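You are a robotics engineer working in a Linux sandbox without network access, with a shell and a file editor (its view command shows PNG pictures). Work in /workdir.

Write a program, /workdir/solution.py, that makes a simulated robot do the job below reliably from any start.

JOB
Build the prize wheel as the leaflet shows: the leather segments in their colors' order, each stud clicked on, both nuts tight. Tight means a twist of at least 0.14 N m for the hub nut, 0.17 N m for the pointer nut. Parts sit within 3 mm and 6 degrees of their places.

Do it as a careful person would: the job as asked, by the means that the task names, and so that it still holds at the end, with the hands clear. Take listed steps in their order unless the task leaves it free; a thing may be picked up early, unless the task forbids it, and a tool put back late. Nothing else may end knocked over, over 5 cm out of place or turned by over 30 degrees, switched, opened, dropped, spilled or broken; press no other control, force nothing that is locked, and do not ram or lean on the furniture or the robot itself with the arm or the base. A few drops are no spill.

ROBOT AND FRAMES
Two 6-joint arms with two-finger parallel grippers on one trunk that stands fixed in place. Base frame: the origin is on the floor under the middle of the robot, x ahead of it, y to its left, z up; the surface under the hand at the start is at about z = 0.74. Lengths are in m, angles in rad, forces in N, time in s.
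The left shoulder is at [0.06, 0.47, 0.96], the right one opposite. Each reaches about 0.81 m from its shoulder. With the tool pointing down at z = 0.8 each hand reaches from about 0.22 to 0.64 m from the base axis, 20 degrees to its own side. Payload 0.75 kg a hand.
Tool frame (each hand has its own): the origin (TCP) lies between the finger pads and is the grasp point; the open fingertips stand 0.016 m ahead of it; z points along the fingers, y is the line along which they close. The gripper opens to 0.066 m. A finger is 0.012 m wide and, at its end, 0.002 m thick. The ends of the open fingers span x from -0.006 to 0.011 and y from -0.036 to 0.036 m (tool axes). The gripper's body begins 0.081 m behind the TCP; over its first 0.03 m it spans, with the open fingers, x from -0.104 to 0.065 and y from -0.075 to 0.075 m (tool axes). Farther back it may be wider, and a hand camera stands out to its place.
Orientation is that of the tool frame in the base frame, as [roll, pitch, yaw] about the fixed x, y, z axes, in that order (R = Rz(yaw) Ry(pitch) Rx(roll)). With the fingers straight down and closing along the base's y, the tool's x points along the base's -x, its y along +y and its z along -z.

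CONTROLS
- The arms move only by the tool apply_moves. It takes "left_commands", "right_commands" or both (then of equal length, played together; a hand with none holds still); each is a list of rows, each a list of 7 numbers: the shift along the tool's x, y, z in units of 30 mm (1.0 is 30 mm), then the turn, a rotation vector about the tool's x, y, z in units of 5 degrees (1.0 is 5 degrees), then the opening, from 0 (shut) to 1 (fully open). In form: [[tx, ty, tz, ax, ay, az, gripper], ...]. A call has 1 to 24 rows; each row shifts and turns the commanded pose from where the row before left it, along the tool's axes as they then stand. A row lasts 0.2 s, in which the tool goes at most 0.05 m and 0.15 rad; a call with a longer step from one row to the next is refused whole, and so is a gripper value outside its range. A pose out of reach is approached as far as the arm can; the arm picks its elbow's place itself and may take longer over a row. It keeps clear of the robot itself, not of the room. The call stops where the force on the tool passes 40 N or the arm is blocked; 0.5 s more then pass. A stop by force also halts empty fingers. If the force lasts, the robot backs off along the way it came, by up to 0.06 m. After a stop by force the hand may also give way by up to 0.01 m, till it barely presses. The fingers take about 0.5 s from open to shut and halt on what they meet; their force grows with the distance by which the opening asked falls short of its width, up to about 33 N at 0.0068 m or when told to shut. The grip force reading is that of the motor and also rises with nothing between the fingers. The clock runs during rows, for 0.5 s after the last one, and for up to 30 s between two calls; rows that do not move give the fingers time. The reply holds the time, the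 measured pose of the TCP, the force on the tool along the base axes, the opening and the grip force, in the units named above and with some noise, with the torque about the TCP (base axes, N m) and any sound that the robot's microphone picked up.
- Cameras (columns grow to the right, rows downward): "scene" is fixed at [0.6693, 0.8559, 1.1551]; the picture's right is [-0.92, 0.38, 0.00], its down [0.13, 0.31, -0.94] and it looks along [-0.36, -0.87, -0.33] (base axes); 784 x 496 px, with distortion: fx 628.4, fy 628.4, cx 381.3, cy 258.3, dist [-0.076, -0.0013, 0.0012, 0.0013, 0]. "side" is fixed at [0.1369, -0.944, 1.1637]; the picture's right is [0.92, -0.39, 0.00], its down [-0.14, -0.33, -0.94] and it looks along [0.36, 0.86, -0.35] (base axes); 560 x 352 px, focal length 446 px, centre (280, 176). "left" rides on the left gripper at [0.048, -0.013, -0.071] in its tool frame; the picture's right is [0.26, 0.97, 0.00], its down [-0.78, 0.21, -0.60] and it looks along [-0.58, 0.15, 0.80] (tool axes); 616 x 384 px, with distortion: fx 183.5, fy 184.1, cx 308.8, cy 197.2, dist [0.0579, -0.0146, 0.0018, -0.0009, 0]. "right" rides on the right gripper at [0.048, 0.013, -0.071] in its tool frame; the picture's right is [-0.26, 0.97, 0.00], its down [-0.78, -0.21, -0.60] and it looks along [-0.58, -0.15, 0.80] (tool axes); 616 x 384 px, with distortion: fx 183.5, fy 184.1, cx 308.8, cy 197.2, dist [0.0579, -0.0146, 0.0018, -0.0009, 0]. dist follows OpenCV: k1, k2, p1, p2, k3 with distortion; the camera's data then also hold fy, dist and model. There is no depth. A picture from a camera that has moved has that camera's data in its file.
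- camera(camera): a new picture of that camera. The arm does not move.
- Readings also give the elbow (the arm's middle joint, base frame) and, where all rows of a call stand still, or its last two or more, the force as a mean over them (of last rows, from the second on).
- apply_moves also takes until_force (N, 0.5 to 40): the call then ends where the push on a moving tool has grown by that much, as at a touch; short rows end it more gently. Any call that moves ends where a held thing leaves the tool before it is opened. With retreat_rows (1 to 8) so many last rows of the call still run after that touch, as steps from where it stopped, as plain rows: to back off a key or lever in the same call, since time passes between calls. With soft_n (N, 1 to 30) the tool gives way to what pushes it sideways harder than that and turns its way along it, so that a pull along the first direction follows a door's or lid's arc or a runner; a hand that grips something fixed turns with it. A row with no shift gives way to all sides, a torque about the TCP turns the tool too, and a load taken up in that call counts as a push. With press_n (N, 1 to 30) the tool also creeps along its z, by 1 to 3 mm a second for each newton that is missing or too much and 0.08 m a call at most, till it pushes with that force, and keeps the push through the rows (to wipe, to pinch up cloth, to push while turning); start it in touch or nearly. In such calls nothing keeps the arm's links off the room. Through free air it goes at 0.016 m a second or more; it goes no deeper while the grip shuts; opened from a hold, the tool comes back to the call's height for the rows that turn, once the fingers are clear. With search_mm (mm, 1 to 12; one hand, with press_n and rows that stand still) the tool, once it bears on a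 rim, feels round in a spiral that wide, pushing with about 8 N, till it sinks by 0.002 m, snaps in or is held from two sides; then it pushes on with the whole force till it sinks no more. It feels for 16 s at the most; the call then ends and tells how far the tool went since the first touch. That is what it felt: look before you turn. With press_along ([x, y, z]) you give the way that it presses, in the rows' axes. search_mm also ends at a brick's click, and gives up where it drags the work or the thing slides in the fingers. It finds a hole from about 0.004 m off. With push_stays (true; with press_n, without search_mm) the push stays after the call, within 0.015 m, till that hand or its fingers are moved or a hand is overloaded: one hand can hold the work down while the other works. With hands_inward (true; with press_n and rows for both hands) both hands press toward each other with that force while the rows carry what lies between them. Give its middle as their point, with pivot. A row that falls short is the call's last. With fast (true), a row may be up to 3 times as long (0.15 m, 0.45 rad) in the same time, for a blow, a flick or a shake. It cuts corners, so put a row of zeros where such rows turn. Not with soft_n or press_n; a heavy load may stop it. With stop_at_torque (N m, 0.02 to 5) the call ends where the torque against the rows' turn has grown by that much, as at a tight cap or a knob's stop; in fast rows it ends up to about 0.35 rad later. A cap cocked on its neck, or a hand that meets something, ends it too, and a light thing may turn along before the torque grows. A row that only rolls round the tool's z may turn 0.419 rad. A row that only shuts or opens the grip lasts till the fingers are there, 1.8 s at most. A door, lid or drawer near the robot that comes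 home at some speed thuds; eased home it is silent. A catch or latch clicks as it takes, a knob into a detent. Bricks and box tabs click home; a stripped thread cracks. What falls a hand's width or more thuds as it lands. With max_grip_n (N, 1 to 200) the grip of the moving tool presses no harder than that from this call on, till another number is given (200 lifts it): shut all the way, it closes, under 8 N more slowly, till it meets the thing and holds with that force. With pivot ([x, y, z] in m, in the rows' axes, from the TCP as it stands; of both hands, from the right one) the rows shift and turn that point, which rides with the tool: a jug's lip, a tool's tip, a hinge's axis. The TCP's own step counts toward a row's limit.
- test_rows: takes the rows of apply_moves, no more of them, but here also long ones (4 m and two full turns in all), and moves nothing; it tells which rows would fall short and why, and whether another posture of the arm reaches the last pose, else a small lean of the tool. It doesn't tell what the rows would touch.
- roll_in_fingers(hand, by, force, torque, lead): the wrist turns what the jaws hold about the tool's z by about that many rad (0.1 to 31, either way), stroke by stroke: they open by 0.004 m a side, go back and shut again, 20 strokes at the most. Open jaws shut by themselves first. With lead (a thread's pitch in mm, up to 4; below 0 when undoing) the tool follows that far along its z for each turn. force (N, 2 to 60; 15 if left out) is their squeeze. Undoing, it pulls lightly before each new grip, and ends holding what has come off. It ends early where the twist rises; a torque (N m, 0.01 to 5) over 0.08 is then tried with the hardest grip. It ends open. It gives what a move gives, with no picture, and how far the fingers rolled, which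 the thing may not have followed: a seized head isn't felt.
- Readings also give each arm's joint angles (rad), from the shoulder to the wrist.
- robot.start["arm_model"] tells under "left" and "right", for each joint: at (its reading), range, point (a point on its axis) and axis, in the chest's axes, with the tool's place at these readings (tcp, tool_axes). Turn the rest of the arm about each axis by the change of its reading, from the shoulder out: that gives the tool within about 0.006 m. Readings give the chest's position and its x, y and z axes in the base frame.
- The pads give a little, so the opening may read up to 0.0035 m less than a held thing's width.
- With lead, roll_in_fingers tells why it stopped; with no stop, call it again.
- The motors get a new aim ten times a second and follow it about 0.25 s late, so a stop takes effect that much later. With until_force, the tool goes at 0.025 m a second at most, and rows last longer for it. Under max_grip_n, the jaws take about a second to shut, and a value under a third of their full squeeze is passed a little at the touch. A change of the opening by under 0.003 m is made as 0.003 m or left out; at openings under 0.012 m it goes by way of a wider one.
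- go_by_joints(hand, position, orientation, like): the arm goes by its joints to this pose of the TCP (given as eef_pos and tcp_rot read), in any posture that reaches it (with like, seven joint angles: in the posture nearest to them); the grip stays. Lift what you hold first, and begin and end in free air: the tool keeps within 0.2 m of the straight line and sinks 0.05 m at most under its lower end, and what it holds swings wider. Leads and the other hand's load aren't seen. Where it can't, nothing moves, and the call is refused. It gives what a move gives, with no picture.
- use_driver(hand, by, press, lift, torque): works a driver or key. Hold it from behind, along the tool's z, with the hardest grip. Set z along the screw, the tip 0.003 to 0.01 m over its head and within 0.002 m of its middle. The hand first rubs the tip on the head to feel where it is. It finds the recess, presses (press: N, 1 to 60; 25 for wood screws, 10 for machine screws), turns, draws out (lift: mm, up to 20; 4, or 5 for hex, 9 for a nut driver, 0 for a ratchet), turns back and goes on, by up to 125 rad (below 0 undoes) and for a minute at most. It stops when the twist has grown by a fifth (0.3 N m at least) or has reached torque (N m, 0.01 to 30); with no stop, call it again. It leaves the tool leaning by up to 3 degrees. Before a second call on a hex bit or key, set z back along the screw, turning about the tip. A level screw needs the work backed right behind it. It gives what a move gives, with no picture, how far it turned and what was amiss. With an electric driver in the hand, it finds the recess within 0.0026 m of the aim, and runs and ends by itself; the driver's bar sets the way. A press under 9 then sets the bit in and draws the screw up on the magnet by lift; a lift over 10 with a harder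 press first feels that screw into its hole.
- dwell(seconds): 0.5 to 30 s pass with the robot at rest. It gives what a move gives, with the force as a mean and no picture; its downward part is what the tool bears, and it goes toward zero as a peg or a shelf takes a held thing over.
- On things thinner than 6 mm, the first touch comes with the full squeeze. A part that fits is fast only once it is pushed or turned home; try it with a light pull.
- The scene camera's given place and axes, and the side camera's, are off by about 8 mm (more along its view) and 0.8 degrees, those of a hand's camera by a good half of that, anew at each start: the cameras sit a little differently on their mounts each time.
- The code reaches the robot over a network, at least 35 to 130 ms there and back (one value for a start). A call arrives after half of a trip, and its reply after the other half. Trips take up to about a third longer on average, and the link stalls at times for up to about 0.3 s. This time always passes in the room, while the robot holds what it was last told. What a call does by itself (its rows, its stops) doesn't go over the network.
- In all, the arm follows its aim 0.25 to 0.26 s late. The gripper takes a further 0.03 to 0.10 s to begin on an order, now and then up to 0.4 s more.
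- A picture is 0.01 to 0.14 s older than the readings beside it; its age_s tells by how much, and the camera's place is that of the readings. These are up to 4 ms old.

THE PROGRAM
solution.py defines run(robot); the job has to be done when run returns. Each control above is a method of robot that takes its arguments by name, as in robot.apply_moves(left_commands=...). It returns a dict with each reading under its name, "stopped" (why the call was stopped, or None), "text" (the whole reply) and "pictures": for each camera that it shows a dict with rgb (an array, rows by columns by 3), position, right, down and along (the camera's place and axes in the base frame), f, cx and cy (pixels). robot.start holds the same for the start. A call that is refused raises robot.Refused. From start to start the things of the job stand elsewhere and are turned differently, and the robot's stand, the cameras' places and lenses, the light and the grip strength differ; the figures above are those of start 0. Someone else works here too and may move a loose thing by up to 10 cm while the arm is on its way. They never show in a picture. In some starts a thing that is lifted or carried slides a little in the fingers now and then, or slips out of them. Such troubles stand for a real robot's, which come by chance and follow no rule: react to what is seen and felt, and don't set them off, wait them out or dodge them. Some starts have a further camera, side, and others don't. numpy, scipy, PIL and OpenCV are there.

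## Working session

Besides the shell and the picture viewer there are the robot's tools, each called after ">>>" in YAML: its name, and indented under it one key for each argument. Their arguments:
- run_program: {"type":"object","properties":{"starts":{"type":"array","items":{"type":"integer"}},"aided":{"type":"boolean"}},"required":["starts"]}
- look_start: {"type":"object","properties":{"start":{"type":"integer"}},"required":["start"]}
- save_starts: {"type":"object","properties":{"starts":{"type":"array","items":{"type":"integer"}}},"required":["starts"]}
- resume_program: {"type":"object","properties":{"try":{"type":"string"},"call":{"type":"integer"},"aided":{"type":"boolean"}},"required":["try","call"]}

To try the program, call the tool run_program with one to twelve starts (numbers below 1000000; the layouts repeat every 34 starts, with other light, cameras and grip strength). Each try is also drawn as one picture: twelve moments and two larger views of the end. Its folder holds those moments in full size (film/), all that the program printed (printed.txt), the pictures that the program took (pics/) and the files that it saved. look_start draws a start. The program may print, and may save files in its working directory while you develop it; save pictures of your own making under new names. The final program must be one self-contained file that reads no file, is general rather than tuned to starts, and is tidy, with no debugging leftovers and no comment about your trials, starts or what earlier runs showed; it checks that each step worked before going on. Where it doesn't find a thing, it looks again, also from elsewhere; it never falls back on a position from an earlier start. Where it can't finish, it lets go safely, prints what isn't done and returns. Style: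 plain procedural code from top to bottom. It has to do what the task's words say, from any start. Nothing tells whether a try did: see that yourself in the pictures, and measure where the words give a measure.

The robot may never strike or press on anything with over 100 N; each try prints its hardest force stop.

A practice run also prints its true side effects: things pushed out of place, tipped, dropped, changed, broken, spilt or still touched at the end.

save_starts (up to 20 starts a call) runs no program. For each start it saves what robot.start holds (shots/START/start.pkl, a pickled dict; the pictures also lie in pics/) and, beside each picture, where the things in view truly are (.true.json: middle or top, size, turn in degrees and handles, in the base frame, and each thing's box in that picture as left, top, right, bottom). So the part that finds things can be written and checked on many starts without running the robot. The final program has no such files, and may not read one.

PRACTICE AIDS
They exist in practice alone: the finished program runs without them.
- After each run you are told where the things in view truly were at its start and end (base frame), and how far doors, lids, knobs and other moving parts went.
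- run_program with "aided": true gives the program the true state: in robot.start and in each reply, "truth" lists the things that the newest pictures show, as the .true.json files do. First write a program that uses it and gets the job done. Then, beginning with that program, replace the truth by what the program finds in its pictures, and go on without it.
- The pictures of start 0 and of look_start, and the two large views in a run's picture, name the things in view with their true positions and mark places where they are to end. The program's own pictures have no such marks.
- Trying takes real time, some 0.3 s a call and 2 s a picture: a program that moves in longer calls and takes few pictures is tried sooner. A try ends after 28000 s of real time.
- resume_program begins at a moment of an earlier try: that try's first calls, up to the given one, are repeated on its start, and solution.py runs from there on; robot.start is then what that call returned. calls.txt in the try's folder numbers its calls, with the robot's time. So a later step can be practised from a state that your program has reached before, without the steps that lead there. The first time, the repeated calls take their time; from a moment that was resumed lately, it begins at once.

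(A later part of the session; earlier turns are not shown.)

```bash
cd /workdir && cat src/i_job.py src/j_run.py
```

```text
# ---------------------------------------------------------------- the steps of the leaflet

# For each kind of part: what it sits on, its seat there, and how high over the seat it meets the pin's tip and
# can last be held up by missing the pin (mm).
SEATS = {'bush': ('plinth', (0, 0, 19.6), 66, 60), 'disc': ('plinth', (0, 0, 35.8), 50, 44),
         'segment': ('disc', (66.3, 0, 7.8), 22.2, 22.2), 'stud': ('disc', (66.3, 0, 21.8), 8.2, 8.2),
         'cover': ('plinth', (0, 0, 60), 25.5, 9.7), 'hub nut': ('plinth', (0, 0, 78.4), 7.1, 7.1),
         'post': ('plinth', (125.4, 0, 19.6), 76.4, 67.7), 'arrow': ('plinth', (125.4, 0, 79.6), 16.4, 7.7),
         'pointer nut': ('plinth', (125.4, 0, 89.6), 6.4, 6.4)}
NUT_TWISTS = {'hub nut': 0.14, 'pointer nut': 0.17}
PITCH, WRIST_END = 1 * MM, 2.6


def open_seats(name):
    """The poses on its base that a part may take."""
    kind = PARTS[name][0]
    seat = pose(np.array(SEATS[kind][1]) * MM)
    ring = [turned(np.eye(4), -k * 60 * DEG) @ seat for k in range(6)]
    if kind == 'segment' and name != SEGMENTS[0]:
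        first = world.things[SEGMENTS[0]].local
        return [ring[(round(-heading(first[:3, 3]) / (60 * DEG)) + SEGMENTS.index(name)) % 6]]
    if kind in ('segment', 'stud'):
        return [seat for seat in ring if all(norm((seat - other.local)[:2, 3]) > 0.02 for other in mounted(kind))]
    return [turned(seat, np.pi if kind == 'arrow' else 0)]


def seat_options(name):
    """Where a part's seats are, or can be brought by turning the wheel."""
    base = world.things[SEATS[PARTS[name][0]][0]]
    options = [option(place(base) @ seat) for seat in open_seats(name)]
    for turn in np.arange(-180, 180, 15) * DEG if base.kind == 'disc' else ():
        options += [option(turned(place(base), turn) @ seat, 0.8 + 0.4 * abs(turn), turn) for seat in open_seats(name)
                    if 0 < abs(turn) < (61 if len(open_seats(name)) > 3 else 181) * DEG]
    return options


def fetch(name):
    """Gets a part into a hand with a grip that suits a seat: it is righted, slid or handed on as needed."""
    kind, handed_on, turns = PARTS[name][0], False, 0
    for _ in range(10):
        thing = locate(name)
        if lean(place(thing)) > 30 * DEG:
            plan = plan_righting(thing)
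            if plan is None:
                thing.sure = False
                raise Trouble(f'the {name} cannot be set upright')
            log('RIGHT', name, plan.hand.name, plan.cost, lean(plan.target) / DEG)
            take(thing, plan)
            put_down(plan.hand, plan.target)
            thing.sure = False
            continue
        options = seat_options(name)
        plan = plan_move(thing, options, 0 if kind in NUT_TWISTS else 60 if kind == 'disc' else 45)
        if plan and turns and plan.turn:
            plan = plan_move(thing, [choice for choice in options if not choice.turn]) or plan
        log('PLAN', name, plan and (plan.hand.name, plan.tilt, round(plan.turn / DEG), round(plan.cost, 2)))
        if plan is None or plan.cost > 4 and not handed_on and kind != 'disc':
            receiver = nearest_hand(place(world.things['plinth'])[:3, 3] if SEATS[kind][0] == 'disc'
                                    else options[0].frame[:3, 3])
            if span(receiver, middle(thing)) > EASY_SPAN + 0.01:
                relay = plan_move(thing, free_places(thing, receiver, nearest_hand(middle(thing))))
                gain = relay and span(receiver, middle(thing)) - span(receiver, relay.target[:3, 3]) > 0.015
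                if gain and (plan is None or span(receiver, options[0].frame[:3, 3]) < 0.6):
                    log('RELAY', name, relay.hand.name, relay.tilt, relay.cost, relay.target[:3, 3])
                    take(thing, relay)
                    put_down(relay.hand, relay.target)
                    handed_on = True
                    continue
        if plan is None:
            slide(thing)
        elif plan.turn:
            turn_wheel(wheel_turn() + plan.turn, 7 * DEG)
            turns += 1
        else:
            take(thing, plan)
            return plan
    raise Trouble(f'the {name} cannot be picked up')


def stir(hand, tool, radius, push, twist=0.0):
    """Rubs the held part round a level spiral while bearing down."""
    point, path = carry(tool, PAD), []
    for step, size in enumerate(np.r_[np.linspace(0.4, 1, 12), 0]):
        shift = size * radius * spin(step * 60 * DEG * Z)[:, 0]
        path.append(joints_at(hand, pose(point + shift, spin(size * twist * np.sin(step) * Z)) @ pose(-point) @ tool))
    follow(hand, path, force=-push * Z)


def wind(hand, axis, end, step=0.12, **options):
    """Turns the tool about an upright axis until its wrist stands at an angle, counted clockwise."""
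    start, angle = place(hand), end - hand.side * hand.joints[5]
    turns = np.linspace(0, angle, int(abs(angle) / step) + 2)[1:]
    return follow(hand, [joints_at(hand, pose(axis, spin(-turn * Z)) @ pose(-axis) @ start) for turn in turns],
                  **options)


def withstands_pull(hand):
    """Whether the held nut stays down under a light pull, once the play is taken up."""
    for _ in range(2):
        low = place(hand)
        follow(hand, [hand.joints] * 2, force=3 * Z)
        log('pull', (place(hand) - low)[2, 3] * 1e3, force(hand))
        if (place(hand) - low)[2, 3] < 1.2 * MM:
            return True
    return False


def catch_thread(hand, axis):
    """Gives the held nut its first turn. Tells whether that has put it on the thread."""
    wind(hand, axis, WRIST_END, force=-3 * Z)
    low = place(hand)
    if withstands_pull(hand):
        return True
    glide(hand, raised(low, 0.012))
    wind(hand, axis, -WRIST_END)
    return False


def next_aim(misses):
    """The likeliest place of a pin, given the places at which its part was held up."""
    spots = np.dstack(np.meshgrid(*[np.arange(-14, 15) * 0.25 * MM] * 2)).reshape(-1, 2)
    odds = np.exp(-0.5 * np.square(norm(spots) / (1.3 * MM)))
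    for miss in misses:
        odds *= 1 - 0.75 * np.exp(-0.5 * np.square(norm(spots - miss) / (0.7 * MM)))
    return spots[odds.argmax()]


def thread_on(hand, target):
    """Lowers the held part over its pin. Gives its seat on the base."""
    thing, clicks = hand.held, world.clicks
    base, (tip, entry) = world.things[SEATS[thing.kind][0]], np.array(SEATS[thing.kind][2:]) * MM
    seat = min(open_seats(thing.name), key=lambda seat: norm((place(base) @ seat - target)[:3, 3]))
    twist = 4 * DEG if thing.kind in ('post', 'arrow') else 0.0
    if thing.kind in NUT_TWISTS:
        target = turned(target, WRIST_END + hand.side * joints_at(hand, target @ inverse(thing.local))[5])

    def home():
        frame = same_turn(place(base) @ seat, target)
        if thing.shape.symmetry in (1, 4):
            turn = heading((inverse(place(base) @ seat) @ frame)[:3, 0])
            frame = turned(frame, -wrap(turn, 2 * np.pi / thing.shape.symmetry))
        return frame

    def goal(height, aside=(0, 0)):
        return pose([*aside, height]) @ home() @ inverse(thing.local)

    def offset():
        return (place(thing) - home())[:3, 3]

    def inspect(doubt):
        unsettle(thing, doubt / 4)
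        unsettle(base, doubt)
        look(hand, thing, *wheel())
        check_hold(hand)

    def aim(aside):
        for tolerance, doubt in ((2 * MM, 0.7), (0.5 * MM, 0.3), (0.5 * MM, 0)):
            if not reachable(hand, goal(0), 0.15) or lean(place(thing) @ inverse(home())) > 25 * DEG:
                raise Trouble(f'the {thing.name} has slid in the fingers')
            before = offset()
            poise(hand, goal(tip + 4.5 * MM, aside), goal(entry - 4.5 * MM, aside), tolerance)
            if doubt > 0.5 or doubt and norm(offset() - before) > 2.5 * MM:
                inspect(doubt)
            if norm(offset()[:2] - aside) < 0.5 * MM and lean(place(thing) @ inverse(home())) < 2 * DEG:
                return

    def enters():
        misses.append(offset()[:2])
        creep(hand, (entry - 4.5 * MM - offset()[2]) * Z)
        log('touch', off())
        if thing.kind in NUT_TWISTS:
            return catch_thread(hand, place(thing)[:3, 3])
        for radius in (1.5 * MM, 3 * MM) if base.kind == 'plinth' else ():
            if offset()[2] > entry - 2.5 * MM:
                stir(hand, goal(entry - 2 * MM, misses[-1]), radius, 3, twist)
                log('stir', off(), force(hand))
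        if offset()[2] < entry - 1.7 * MM:
            creep(hand, min(0, entry - 9 * MM - offset()[2]) * Z)
            log('bear', off())
        return offset()[2] < entry - min(6.5 * MM, 0.55 * entry)

    def goes_home():
        for push in (2, 4, 7):
            glide(hand, goal(0), 0.008, force=-push * Z)
            log('lower', off(), force(hand))
            if offset()[2] > 2 * MM:
                stir(hand, goal(max(0, offset()[2] - 0.005)), 1.5 * MM, push, twist / 2)
                log('stir', off(), force(hand))
            if offset()[2] < 2 * MM:
                break
        inspect(1.5)
        log('check', off())
        return world.clicks > clicks or norm(offset()) < 5 * MM and lean(place(thing) @ inverse(home())) < 9 * DEG

    off = lambda: np.r_[(place(thing) - home())[:3, 3] * 1e3, spin_vector((place(thing) @ inverse(home()))[:3, :3]) / DEG].round(1)
    travel(hand, over(hand, goal(tip), 0.03))
    inspect(1.5)
    misses = []
    while len(misses) < 12:
        aim(next_aim(misses))
        log('ready', off())
        if enters() and (thing.kind in NUT_TWISTS or goes_home()):
            return seat
        glide(hand, raised(place(hand), tip + 6 * MM - offset()[2]), 0.006, learn=0)
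    raise Trouble(f'the {thing.name} does not find its pin')


def twist_reading(hand):
    """The torque against a clockwise turn, with the wrist's friction in it."""
    return hand.reply[hand.name + '_wrist_torque'][2]


def on_nut(nut, yaw):
    return pads_at(carry(place(nut), np.array(GRIPS[nut.kind][0]) * MM), tool_axes(yaw), 0)


def regrip(hand, nut, wrist, squeeze):
    """Lets go of a nut on its thread, winds the wrist to an angle and grips anew. Gives the wrist's friction."""
    relax(hand)
    set_grip(hand, approach_opening(nut))
    wind(hand, place(nut)[:3, 3], wrist)
    friction = -twist_reading(hand)
    unsettle(world.things['plinth'], 0.7)
    look(hand, *wheel(), nut)
    goal = on_nut(nut, heading(-place(hand)[:3, 0]))
    poise(hand, goal, raised(goal, -5 * MM), 0.6 * MM)
    set_grip(hand, 0, squeeze)
    log('regrip', (nut.local[:3, 3] * 1e3).round(1), mmdeg(gap(goal, place(hand))), hand.opening, hand.reply[hand.name + '_grasp_force'], friction)
    if not grips(hand, nut):
        raise Trouble(f'the fingers missed the {nut.name}')
    return friction


def tighten(hand, nut, friction):
    """Turns a seated nut on in small steps, but not so far that it rolls out of the pads. Gives the twist it took."""
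    twists, wanted, start = [0.0], NUT_TWISTS[nut.name], hand.side * hand.joints[5]
    for step in range(1, 21):
        wind(hand, place(nut)[:3, 3], start + 0.03 * step, learn=0)
        twists.append(twist_reading(hand) - friction)
        smooth = np.convolve(twists, [0.5, 0.5], 'valid')
        loaded = np.maximum.accumulate(smooth) > 0.7 * wanted
        if smooth[-1] > 1.7 * wanted or loaded.sum() > 8 or step > 7 and smooth[-4:].max() < 0.5 * wanted:
            break
    log('tighten', np.round(twists, 2), hand.side * hand.joints[5] - start, hand.opening)
    return smooth.max()


def screw_down(hand, nut):
    """Runs a nut down its thread stroke by stroke with a light grip, and tightens it with the hardest."""
    seat, wanted, frictions, twists = open_seats(nut.name)[0], NUT_TWISTS[nut.name], [], []
    for _ in range(16):
        if twists:
            wrist = hand.side * hand.joints[5]
        else:
            frictions.append(regrip(hand, nut, -WRIST_END, 13))
            stopped = wind(hand, place(nut)[:3, 3], WRIST_END, learn=0, stop_at_torque=0.06)
            turns, wrist = (hand.side * hand.joints[5] + WRIST_END) / (2 * np.pi), -0.8
            nut.local = raised(nut.local, -min(turns * PITCH, (nut.local - seat)[2, 3]))
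            loosen(nut, [0, 0, 0.4 * MM, 0, 0, 0])
            log('stroke', stopped, '%.2f' % turns, nut.local[2, 3], twist_reading(hand), force(hand), hand.opening)
            if not stopped and (nut.local - seat)[2, 3] > 0.2 * MM:
                continue
        regrip(hand, nut, min(wrist, 1.5), 200)
        twist = tighten(hand, nut, np.median(frictions))
        if twists or twist > 0.7 * wanted:
            twists.append(twist)
        if twist > 1.7 * wanted or len(twists) > 2 and max(twists) > 1.2 * wanted:
            nut.fast = True
            return
        if len(twists) > 4:
            twists = []
    raise Trouble(f'the {nut.name} does not get tight')


def click_on(stud):
    """Presses a stud home with the fingertips, ever harder till it is heard to click."""
    for _ in range(3):
        plan = plan_press(stud)
        if plan is None or not plan.turn:
            break
        turn_wheel(wheel_turn() + plan.turn, 10 * DEG)
    if plan is None or plan.turn:
        raise Trouble(f'the {stud.name} is out of reach')
    log('PRESS', stud.name, plan.hand.name, plan.turn / DEG, plan.cost)
    hand, before, clicks = plan.hand, place(stud), world.clicks
    hand.grip = PRESS_OPENING / FULL_OPENING
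    travel(hand, over(hand, plan.frame, 0.03))
    unsettle(world.things['disc'], 1)
    look(hand, *wheel(), stud)
    tool = pose((place(stud) - before)[:3, 3]) @ plan.frame
    poise(hand, raised(tool, 5 * MM), tool, 0.7 * MM)
    for push in (3, 12, 17, 22, 27):
        follow(hand, [joints_at(hand, tool)] * 2, force=-push * Z)
        log('push', push, mmdeg(gap(tool, place(hand))), force(hand))
        amiss = abs((tool - place(hand))[2, 3]) > 4.5 * MM
        if amiss or world.clicks > clicks:
            break
    follow(hand, [hand.joints], force=-2 * Z)
    glide(hand, over(hand, place(hand), 0.03))
    stud.fast = world.clicks > clicks
    if not stud.fast and amiss:
        check_seated(stud)
    if not stud.fast:
        raise Trouble(f'the {stud.name} was not heard to click')


def shows_on_seat(hand, thing):
    """Tells whether a picture shows a part where it was put."""
    seat = thing.local
    forget(thing, [1 * MM, 1 * MM, 2 * MM, 0.02, 0.02, 0.05])
    unsettle(world.things['disc'], 3 * world.things['disc'].mounted)
    look(hand, *wheel(), thing)
    log('LEFT', thing.name, mmdeg(gap(same_turn(seat, thing.local), thing.local)), truth_near(thing))
    thing.local = same_turn(seat, thing.local)
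    forget(thing, [0.3 * MM, 0.3 * MM, 0.3 * MM, 0.003, 0.003, 0.02])
    return thing.seen


def check_seated(thing):
    """Looks from several sides whether a part is on its seat, and takes it for loose if it is not."""
    hand = nearest_hand(middle(thing))
    hand.grip = 1.0
    for twist in (-70, 0, 70):
        travel(hand, vantage(hand, middle(thing), 0.04 + thing.shape.radius, twist * DEG))
        if shows_on_seat(hand, thing):
            return
    lose(thing)
    raise Trouble(f'the {thing.name} is not on its seat')


def leave_on(hand, seat):
    """Notes that the held part is now on a seat, or a nut on its thread above one."""
    thing = hand.held
    hang(thing, world.things[SEATS[thing.kind][0]])
    thing.local = raised(same_turn(seat, thing.local), (thing.local - seat)[2, 3] * (thing.kind in NUT_TWISTS))
    forget(thing, [0.3 * MM, 0.3 * MM, 1 * MM, 0.003, 0.003, 0.02])
    hand.held, thing.mounted = None, True


def put_on(name):
    """Fetches a part and brings it onto its seat, or a nut onto its thread."""
    plan = fetch(name)
    mark(name + '_held')
    hand, thing, clicks = plan.hand, plan.hand.held, world.clicks
    leave_on(hand, thread_on(hand, plan.target))
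    thing.fast = world.clicks > clicks
    return hand, thing


def mount(name):
    if name not in world.things or not world.things[name].mounted:
        hand, thing = put_on(name)
        open_and_back_off(hand, thing)
        if not shows_on_seat(hand, thing):
            check_seated(thing)


def fasten_stud(name):
    mount(name)
    if not world.things[name].fast:
        click_on(world.things[name])


def fasten_nut(name):
    nut = world.things.get(name)
    if nut and nut.mounted:
        check_seated(nut)
        hand = nearest_hand(middle(nut))
        hand.grip = approach_opening(nut) / FULL_OPENING
        travel(hand, on_nut(nut, outward(hand, middle(nut))))
    else:
        hand, nut = put_on(name)
    mark(name + '_on')
    screw_down(hand, nut)
    open_and_back_off(hand, nut)


def red_to_pointer():
    turn_wheel(-heading(world.things['red'].local[:3, 3]), 1.8 * DEG)


def near_both_arms(spindle, _):
    left, right = (span(hand, spindle) for hand in world.hands.values())
    return ((left - 0.7).clip(0) * 4 + (left - 0.66).clip(0) + (right - 0.62).clip(0)) / 0.02


def under_right_arm(spindle, pin):
    right = world.hands['right']
    handover = np.array([0.35, 0, MAT])
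    return ((span(right, spindle) - EASY_SPAN + 0.01).clip(0) + (span(right, pin) - EASY_SPAN + 0.005).clip(0)
            + (0.15 - norm(spindle - handover)).clip(0) / 2 + (0.08 - norm(pin - handover)).clip(0) / 2) / 0.01


# ---------------------------------------------------------------- the whole job

def seat_under(thing):
    """The seat over whose pin a held part hangs, or None."""
    base = place(world.things[SEATS[thing.kind][0]])
    return next((seat for seat in open_seats(thing.name) if norm((base @ seat - place(thing))[:2, 3]) < 5 * MM), None)


def lay_aside(hand):
    """Puts the held part down on the mat as it hangs, if there is a place for it."""
    thing = hand.held
    glide(hand, over(hand, place(hand), 0.07), 0.01)
    tools = [option(turned(end.frame, k * 30 * DEG) @ inverse(thing.local), end.cost)
             for end in free_places(thing, hand, hand) for k in range(12)]
    end = cheapest(hand, tools, release_opening(thing), thing, np.inf)
    if end:
        put_down(hand, end.frame @ thing.local)


def free_hands():
    """Lays down what a hand still holds after a mishap, and opens the fingers."""
    for hand in world.hands.values():
        thing = hand.held
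        if thing:
            relax(hand)
            seat = seat_under(thing)
            if grips(hand, thing) and not (seat is not None and thing.kind in NUT_TWISTS and withstands_pull(hand)):
                lay_aside(hand)
            elif seat is not None:
                leave_on(hand, seat)
                open_and_back_off(hand, thing)
                check_seated(thing)
        if hand.held:
            hand.held = None
            lose(thing)
        if hand.grip == 0:
            relax(hand)
            set_grip(hand, hand.opening + 0.01)


def persist(step, *arguments):
    """Carries out a step, and takes it up anew after a mishap."""
    mishap = None
    for _ in range(7):
        try:
            if mishap:
                free_hands()
            if not all(thing.sure for thing in wheel()):
                locate_wheel()
            return step(*arguments)
        except Trouble as trouble:
            log('TROUBLE', trouble)
            mishap = trouble
    raise mishap


def take_stock():
    """Surveys the table. A part that shows nowhere yet is looked for again when its turn comes."""
    try:
        study(survey())
    except Trouble:
        study(survey(-80))
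    log('missing', [n for n in PARTS if n not in world.things], [h.mat_tone for h in world.hands.values()])
    persist(locate, 'plinth')
    persist(locate, 'disc')
    for name in PARTS:
        if name not in world.things:
            with contextlib.suppress(Trouble):
                locate(name)


def inspect_wheel():
    """Looks at the finished wheel from several sides. Gives the names of the parts that no picture bears out."""
    parts, hand = [world.things[name] for name in PARTS if name != 'bush'], nearest_hand(middle(world.things['disc']))
    unseen, hand.grip = {part.name for part in parts}, 1.0
    for point, twist in itertools.product((0.06, -0.04), (0, -100, 100)):
        if unseen:
            travel(hand, vantage(hand, carry(place(world.things['plinth']), [point, 0, 0.07]), 0.07, twist * DEG))
            unsettle(world.things['disc'], 2)
            check_colours(look(hand, *wheel(), *parts))
            unseen -= {part.name for part in parts if part.seen}
    return sorted(unseen)


def build():
    take_stock()
    mark('survey')
    plinth, disc = world.things['plinth'], world.things['disc']
    if span(world.hands['left'], place(plinth)[:3, 3]) > 0.7:
        persist(move_plinth, plinth, near_both_arms)
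    for name in ('bush', 'disc', *SEGMENTS, *STUDS):
        persist(mount, name)
        mark(name)
    persist(move_plinth, disc, under_right_arm)
    mark('dragged')
    for name in STUDS:
        persist(fasten_stud, name)
    mark('clicked')
    persist(mount, 'cover')
    persist(red_to_pointer)
    mark('aligned')
    persist(fasten_nut, 'hub nut')
    mark('hub nut')
    persist(mount, 'post')
    persist(mount, 'arrow')
    mark('arrow')
    persist(fasten_nut, 'pointer nut')
    mark('pointer nut')
    unseen = persist(inspect_wheel)
    persist(red_to_pointer)
    print('The wheel is built.' if not unseen else 'The wheel is built, but these were not seen: ' + ', '.join(unseen))


def undone():
    """What is left to do, as far as the program knows."""
    for name, (kind, _) in PARTS.items():
        thing = world.things.get(name)
        if kind != 'plinth' and not (thing and thing.mounted):
            yield f'{name} not mounted'
        elif (kind == 'stud' or kind in NUT_TWISTS) and not thing.fast:
            yield f'{name} not fast'


def clear_hands():
    free_hands()
    for hand in world.hands.values():
        park(hand)


def run(robot):
    begin_estimate(robot.start)
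    begin_motion(robot)
    try:
        build()
    except (Trouble, robot.Refused) as trouble:
        print(f'Stopped: {trouble}. Not done: {", ".join([*undone(), "red turned to the pointer"])}.')
    for _ in range(3):
        try:
            return clear_hands()
        except (Trouble, robot.Refused) as trouble:
            print(f'While clearing the hands: {trouble}.')
```

```bash
cd /workdir && cat src/a_geometry.py src/b_arms.py
```

```text
"""Builds the prize wheel with two arms, guided by the two hand cameras.

A Kalman filter holds the places of all parts together with the errors of both arms. Every picture
refines it by fitting the parts' edges. Lengths are in metres, except that shapes are written in mm.
"""
import contextlib
import itertools

import cv2
import numpy as np
from scipy.spatial import ConvexHull
from scipy.spatial.transform import Rotation

MM = 0.001
DEG = np.pi / 180
X, Y, Z = np.eye(3)


class Record:
    """Named values."""

    def __init__(self, **values):
        self.__dict__.update(values)


class Trouble(Exception):
    """A step did not work out."""


# ---------------------------------------------------------------- poses (4 x 4 matrices)

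def pose(position=(0, 0, 0), rotation=np.eye(3)):
    result = np.eye(4)
    result[:3, :3], result[:3, 3] = rotation, position
    return result


def spin(vector):
    return cv2.Rodrigues(np.asarray(vector, float))[0]


def spin_vector(rotation):
    return Rotation.from_matrix(rotation).as_rotvec()


def inverse(frame):
    return pose(-frame[:3, 3] @ frame[:3, :3], frame[:3, :3].T)


def carry(frame, points):
    return np.asarray(points) @ frame[:3, :3].T + frame[:3, 3]


def nudge(frame, step):
    """The frame shifted and turned by six numbers in its own axes."""
    return frame @ pose(step[:3], spin(step[3:]))


def gap(start, end):
    """The six numbers that nudge one frame onto another."""
    between = inverse(start) @ end
    return np.r_[between[:3, 3], spin_vector(between[:3, :3])]


def adjoint(frame):
    """Maps a small nudge of a frame to the same motion in the axes the frame is given in."""
    result = np.kron(np.eye(2), frame[:3, :3])
    result[:3, 3:] = np.cross(frame[:3, 3], frame[:3, :3].T).T
    return result


def raised(frame, height):
    return pose(height * Z) @ frame


def turned(frame, angle):
    return frame @ pose(rotation=spin(angle * Z))


def backed(frame, distance):
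    return frame @ pose(-distance * Z)


def heading(vector):
    return np.arctan2(vector[1], vector[0])


def wrap(angle, period=2 * np.pi):
    return (angle + period / 2) % period - period / 2


def lean(frame):
    """The angle between a frame's z and the vertical."""
    return np.arccos(np.clip(frame[2, 2], -1, 1))


def norm(vector):
    return np.linalg.norm(vector, axis=-1)


# ---------------------------------------------------------------- shapes (mm)

def circle(radius, corners=24, x=0.0):
    angles = np.arange(corners) * 2 * np.pi / corners
    return np.c_[x + radius * np.cos(angles), radius * np.sin(angles)]


def mirrored(half):
    return np.array(list(half) + [(x, -y) for x, y in reversed(half)], float)


def square(half, x=0.0):
    return mirrored([(x + half, half), (x - half, half)])


def rounded(outline, radius):
    points = []
    for before, corner, after in zip(np.roll(outline, 1, 0), outline, np.roll(outline, -1, 0)):
        first = heading(corner - before)
        bend = wrap(heading(after - corner) - first)
        centre = corner + spin(first * Z)[:2, :2] @ [-radius * np.tan(bend / 2), radius]
        points += [centre + radius * np.array([np.sin(a), -np.cos(a)]) for a in first + np.linspace(0, bend, 6)]
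    return np.array(points)


def level(outline, height):
    return np.c_[outline, np.full(len(outline), height)]


def prism(outline, bottom, top):
    return np.vstack([level(outline, bottom), level(outline, top)])


def lathed(profile, corners=24):
    return np.vstack([level(circle(radius, corners), height) for radius, height in profile])


def solid(pieces, holes=(), width=0.0, symmetry=0):
    """A shape made of convex pieces, with the rims of its holes as further edges.

    width is the width at which it is gripped, symmetry the number of like turns (0 if round).
    """
    hulls, ends, normals, sharp = [], [], [], []
    for points in pieces:
        points = np.asarray(points, float) * MM
        hull = ConvexHull(points)
        middle = (points.min(0) + points.max(0)) / 2
        hulls.append(Record(points=points[hull.vertices], planes=np.unique(hull.equations.round(7), axis=0),
                            middle=middle, radius=norm(points - middle).max()))
        for face, neighbours in enumerate(hull.neighbors):
            for corner, other in enumerate(neighbours):
                pair = hull.equations[[face, other], :3]
                if other > face and pair[0] @ pair[1] < 0.99999:
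                    first, last = points[np.delete(hull.simplices[face], corner)]
                    stops = np.linspace(first, last, int(norm(last - first) / 0.08) + 2)
                    for edge in zip(stops, stops[1:]):
                        ends.append(edge)
                        normals.append(pair)
                        sharp.append(pair[0] @ pair[1] < 0.6)
    for rim in holes:
        for edge in zip(rim * MM, np.roll(rim, 1, 0) * MM):
            ends.append(edge)
            normals.append([Z if rim[0, 2] > 0 else -Z] * 2)
            sharp.append(True)
    points = np.vstack([hull.points for hull in hulls])
    middle = (points.min(0) + points.max(0)) / 2
    return Record(hulls=hulls, ends=np.array(ends), normals=np.array(normals), sharp=np.array(sharp), points=points,
                  middle=middle, radius=norm(points - middle).max(), height=points[:, 2].max(),
                  width=width * MM, symmetry=symmetry, holes=[rim * MM for rim in holes])


def bored(outline, height, hole, width, symmetry):
    return solid([prism(outline, 0, height)], [level(hole, height), level(hole, 0)], width, symmetry)


TABLE, MAT = 0.740, 0.752
MAT_SIZE = np.array([0.33, 0.84])
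PIN_CIRCLE, POINTER_PIN = 66.3 * MM, 125.4 * MM
SEGMENT_ARC = [(91 * np.cos(a) - 66.3, 91 * np.sin(a)) for a in np.linspace(2, 28.1, 7) * DEG]
SHAPES = {
    'mat': solid([prism(mirrored([(165, 420), (-165, 420)]), 0, 12)], symmetry=2),
    'leaflet': solid([[(x, y, z) for x, z in ((-4, 0), (144, 260), (170, 0)) for y in (-215, 215)]], symmetry=1),
    'plinth': solid([prism(rounded(mirrored([(150, 25), (59.6, 95), (-95, 95)]), 19.7), 0, 19.4),
                     prism(circle(4.8, 12), 19.4, 79.2), prism(circle(2.6, 8), 79.2, 85.5),
                     prism(square(3.65, 125.4), 19.4, 87.3), prism(circle(2.6, 8, 125.4), 87.3, 96)], [], 9.6, 1),
    'bush': bored(circle(19, 36), 16, circle(5.2), 38, 0),
    'disc': solid([prism(circle(93, 72), 0, 7.5), prism(circle(12.7), 7.5, 34)]
                  + [prism(circle(2.85, 10, 66.3), 7.5, 30) @ spin(k * 60 * DEG * Z) for k in range(6)]
                  + [prism(mirrored([(89.2, 1), (42.6, 1)]), 7.5, 11.8) @ spin((k * 60 + 30) * DEG * Z)
                     for k in range(6)], [level(circle(5.3), 34)], 26, 6),
    'segment': bored(mirrored(SEGMENT_ARC + [(-31.3, 16.8)]), 14, circle(3.1, 16), 56, 1),
    'stud': solid([lathed([(7.55, 0), (7.55, 10), (7.2, 11.6), (6.1, 13), (4.4, 14.1), (2.3, 14.9), (0.5, 15.1)], 20)],
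                  [level(circle(3.1, 12), 0)], 15),
    'cover': solid([lathed([(26.2, 0), (26.2, 17), (7, 18)], 36)], [level(circle(6), 18), level(circle(6), 0)], 52),
    'hub nut': solid([lathed([(8, 0), (8, 7)], 16), lathed([(15, 7), (15, 18), (11, 22), (4, 24)])], width=30),
    'post': bored(square(10.9), 60, square(4), 22, 4),
    'arrow': bored(mirrored([(58.7, 0.3), (29.7, 12), (-11.3, 11.55)]), 10, square(4), 23.5, 1),
    'pointer nut': solid([lathed([(7, 0), (7, 7)], 16), lathed([(12.5, 7), (12.5, 13), (11.1, 15.3)], 32)],
                         [level(circle(3.4), 15.3)], 24.5),
}


# One finger in the tool's axes, with y counted outward from its pad.
BLADE = np.array([(-1.2, 0.1, 16), (8.9, 0.1, 16), (-1.2, 2.1, 16), (8.9, 2.1, 16),
                  (-27.1, 7.2, -57), (12, 7.2, -57), (-27.1, 11.8, -57), (25, 28.7, -57)])
KNUCKLE = np.array([(x + 17.5, y, z - 49.7) for x, z in circle(10.5, 10) for y in (7, 27)])
FINGER_ROOT = np.array([(x, y, z) for x, z in ((-28, -57), (24, -57), (-32, -81), (36, -81)) for y in (7, 28)])
CUBE = np.array(list(itertools.product((-1, 1), repeat=3)))
FINGER = solid([(piece[:, None] + 0.9 * CUBE).reshape(-1, 3) for piece in (BLADE, KNUCKLE, FINGER_ROOT)])
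BODY = np.array([(x, y, z) for x in (-104, 65) for y in (-75, 75) for z in (-81, -130)])
GRIPPER_CORNERS = np.vstack([BODY, [(x, y, 16) for x in (-2, 9) for y in (-36, 36)]]) * MM


# ---------------------------------------------------------------- the arms' kinematics

SIDES = {'left': -1, 'right': 1}
LINKS = np.array([np.hypot(0.0595, 0.3), 0.3, 0.1997])
KINK = np.arctan2(0.0595, 0.3)
JOINT_RANGE = np.array([[-1.5, -1.7, 0.75, -1.4, 0.25, -2.85], [1.9, 1.19, 2.9, 1.4, 2.05, 2.85]])


def chain(side, joints, links=LINKS):
    """The tool's pose from the shoulder, and the motions that its joints and link lengths cause."""
    frame, motions, stretches = np.eye(4), [], []
    for axis, angle, link in ((side * Z, joints[0], None), (Y, joints[1] + KINK, 0), (Y, joints[2] - KINK, 1),
                              (side * Z, joints[3], None), (Y, joints[4], None), (side * Z, joints[5], 2)):
        motions.append(adjoint(frame)[:, 3:] @ axis)
        frame = frame @ pose(rotation=spin(axis * angle))
        if link is not None:
            stretches.append(np.r_[frame[:3, 2], 0, 0, 0])
            frame = frame @ pose(links[link] * Z)
    return frame, np.array(motions + stretches).T


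def joints_for(side, tool, links=LINKS):
    """The joint angles that put the tool at a pose from the shoulder, with the elbow up."""
    wrist = tool[:3, 3] - links[2] * tool[:3, 2]
    bend = np.arccos(np.clip((wrist @ wrist - links[:2] @ links[:2]) / (2 * links[0] * links[1]), -1, 1))
    upper = np.arctan2(norm(wrist[:2]), wrist[2]) - heading(links[:2] @ [[1, 0], [np.cos(bend), np.sin(bend)]])
    rest = (spin(heading(wrist) * Z) @ spin((upper + bend) * Y)).T @ tool[:3, :3]
    return np.array([side * heading(wrist), upper - KINK, bend + KINK, side * heading(rest[:2, 2]),
                     np.arccos(np.clip(rest[2, 2], -1, 1)), side * np.arctan2(rest[2, 1], -rest[2, 0])])


def tool_axes(yaw, tilt=0.0, toward=None):
    """The tool pointing down with its camera looking along yaw, its tip then swung toward a heading."""
    toward = yaw if toward is None else toward
    return spin(tilt * np.array([np.sin(toward), -np.cos(toward), 0])) @ spin(yaw * Z) @ np.diag([-1.0, 1, -1])


# ---------------------------------------------------------------- the estimate of arms and things

WOBBLE = np.r_[[0.4 * MM] * 3, [0.0025] * 3]
world = Record()


def tool_reading(reply, name):
    return pose(reply[name + '_eef_pos'], Rotation.from_euler('xyz', reply[name + '_tcp_rot']).as_matrix())


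def camera_reading(picture):
    axes = Rotation.from_matrix(np.c_[picture['right'], picture['down'], picture['along']])
    return pose(picture['position'], axes.as_matrix())


def begin_estimate(start):
    world.nodes, world.things, world.hands = [], {}, {}
    world.covariance = np.zeros((0, 0))
    for name, side in SIDES.items():
        shoulder = pose([0.06, -0.47 * side, 0.96])
        base = add_node(None, shoulder, np.r_[4 * MM, 3 * MM, 3 * MM, 0.005, 0.005, 0.003])
        hand = add_node(base, np.eye(4), np.r_[[0.012] * 3, [0.04] * 3, [3 * MM] * 3])
        hand.name, hand.side, hand.shoulder, hand.errors, hand.held = name, side, shoulder, np.zeros(9), None
        hand.wobble = add_node(hand, np.eye(4), WOBBLE)
        hand.mount = inverse(tool_reading(start, name)) @ camera_reading(start['pictures'][name])
        hand.camera = add_node(hand.wobble, hand.mount, np.r_[[4 * MM] * 3, [0.008] * 3])
        hand.opening = start[name + '_grip_width']
        set_joints(hand, joints_for(side, inverse(shoulder) @ tool_reading(start, name)))
        world.hands[name] = hand


def add_node(parent, local, doubt):
    """A frame that rides on its parent, with its own errors in the filter."""
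    size = len(world.covariance)
    node = Record(parent=parent, local=local, slot=slice(size, size + len(doubt)), errors=None)
    world.covariance = np.pad(world.covariance, (0, len(doubt)))
    world.nodes.append(node)
    forget(node, doubt)
    return node


def forget(node, doubt):
    world.covariance[node.slot] = world.covariance[:, node.slot] = 0
    loosen(node, doubt)


def loosen(node, doubt, frame=None):
    """Allows for a node having moved by so much, in its own axes or in those of a frame."""
    axes = np.eye(len(doubt)) if frame is None else adjoint(inverse(place(node)) @ frame)
    world.covariance[node.slot, node.slot] += axes @ np.diag(np.square(doubt)) @ axes.T


def place(node):
    return np.eye(4) if node is None else place(node.parent) @ node.local


def middle(thing):
    return carry(place(thing), thing.shape.middle)


def sway(node):
    """How the filter's errors move a node, in base axes."""
    if node is None:
        return np.zeros((6, len(world.covariance)))
    result = sway(node.parent)
    if node.errors is None:
        result[:, node.slot] = adjoint(place(node))
    else:
        result[:, node.slot] = adjoint(place(node.parent)) @ node.motions
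    return result


def relative_sway(node, other):
    """How the filter's errors nudge a node as seen from another."""
    return adjoint(inverse(place(node))) @ (sway(node) - sway(other))


def pose_arm(hand):
    hand.local, hand.motions = chain(hand.side, hand.joints + hand.errors[:6], LINKS + hand.errors[6:])


def set_joints(hand, joints):
    hand.joints = joints
    hand.wobble.local = np.eye(4)
    forget(hand.wobble, WOBBLE)
    pose_arm(hand)


def correct(rows, misses):
    """The filter's update from measurements that are scaled to a noise of one."""
    spread = world.covariance @ rows.T
    gain = np.linalg.solve(rows @ spread + np.eye(len(rows)), spread.T).T
    world.covariance -= gain @ spread.T
    world.covariance = (world.covariance + world.covariance.T) / 2
    change = gain @ misses
    for node in world.nodes:
        if node.errors is None:
            node.local = nudge(node.local, change[node.slot])
        else:
            node.errors += change[node.slot]
            pose_arm(node)


def hang(node, parent):
    """From now on the node rides on another parent."""
    change = np.eye(len(world.covariance))
    change[node.slot] = relative_sway(node, parent)
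    world.covariance = change @ world.covariance @ change.T
    node.local, node.parent = inverse(place(parent)) @ place(node), parent


def put_thing(name, kind, frame, covariance):
    """Enters a thing into the estimate, or starts anew with it."""
    thing = world.things.setdefault(name, world.things.get(name) or add_node(None, frame, np.zeros(6)))
    thing.name, thing.kind, thing.shape, thing.parent, thing.local = name, kind, SHAPES[kind], None, frame
    thing.score, thing.seen, thing.sure, thing.mounted, thing.fast = 0.0, None, False, False, False
    forget(thing, np.zeros(6))
    world.covariance[thing.slot, thing.slot] = covariance
    return thing
```

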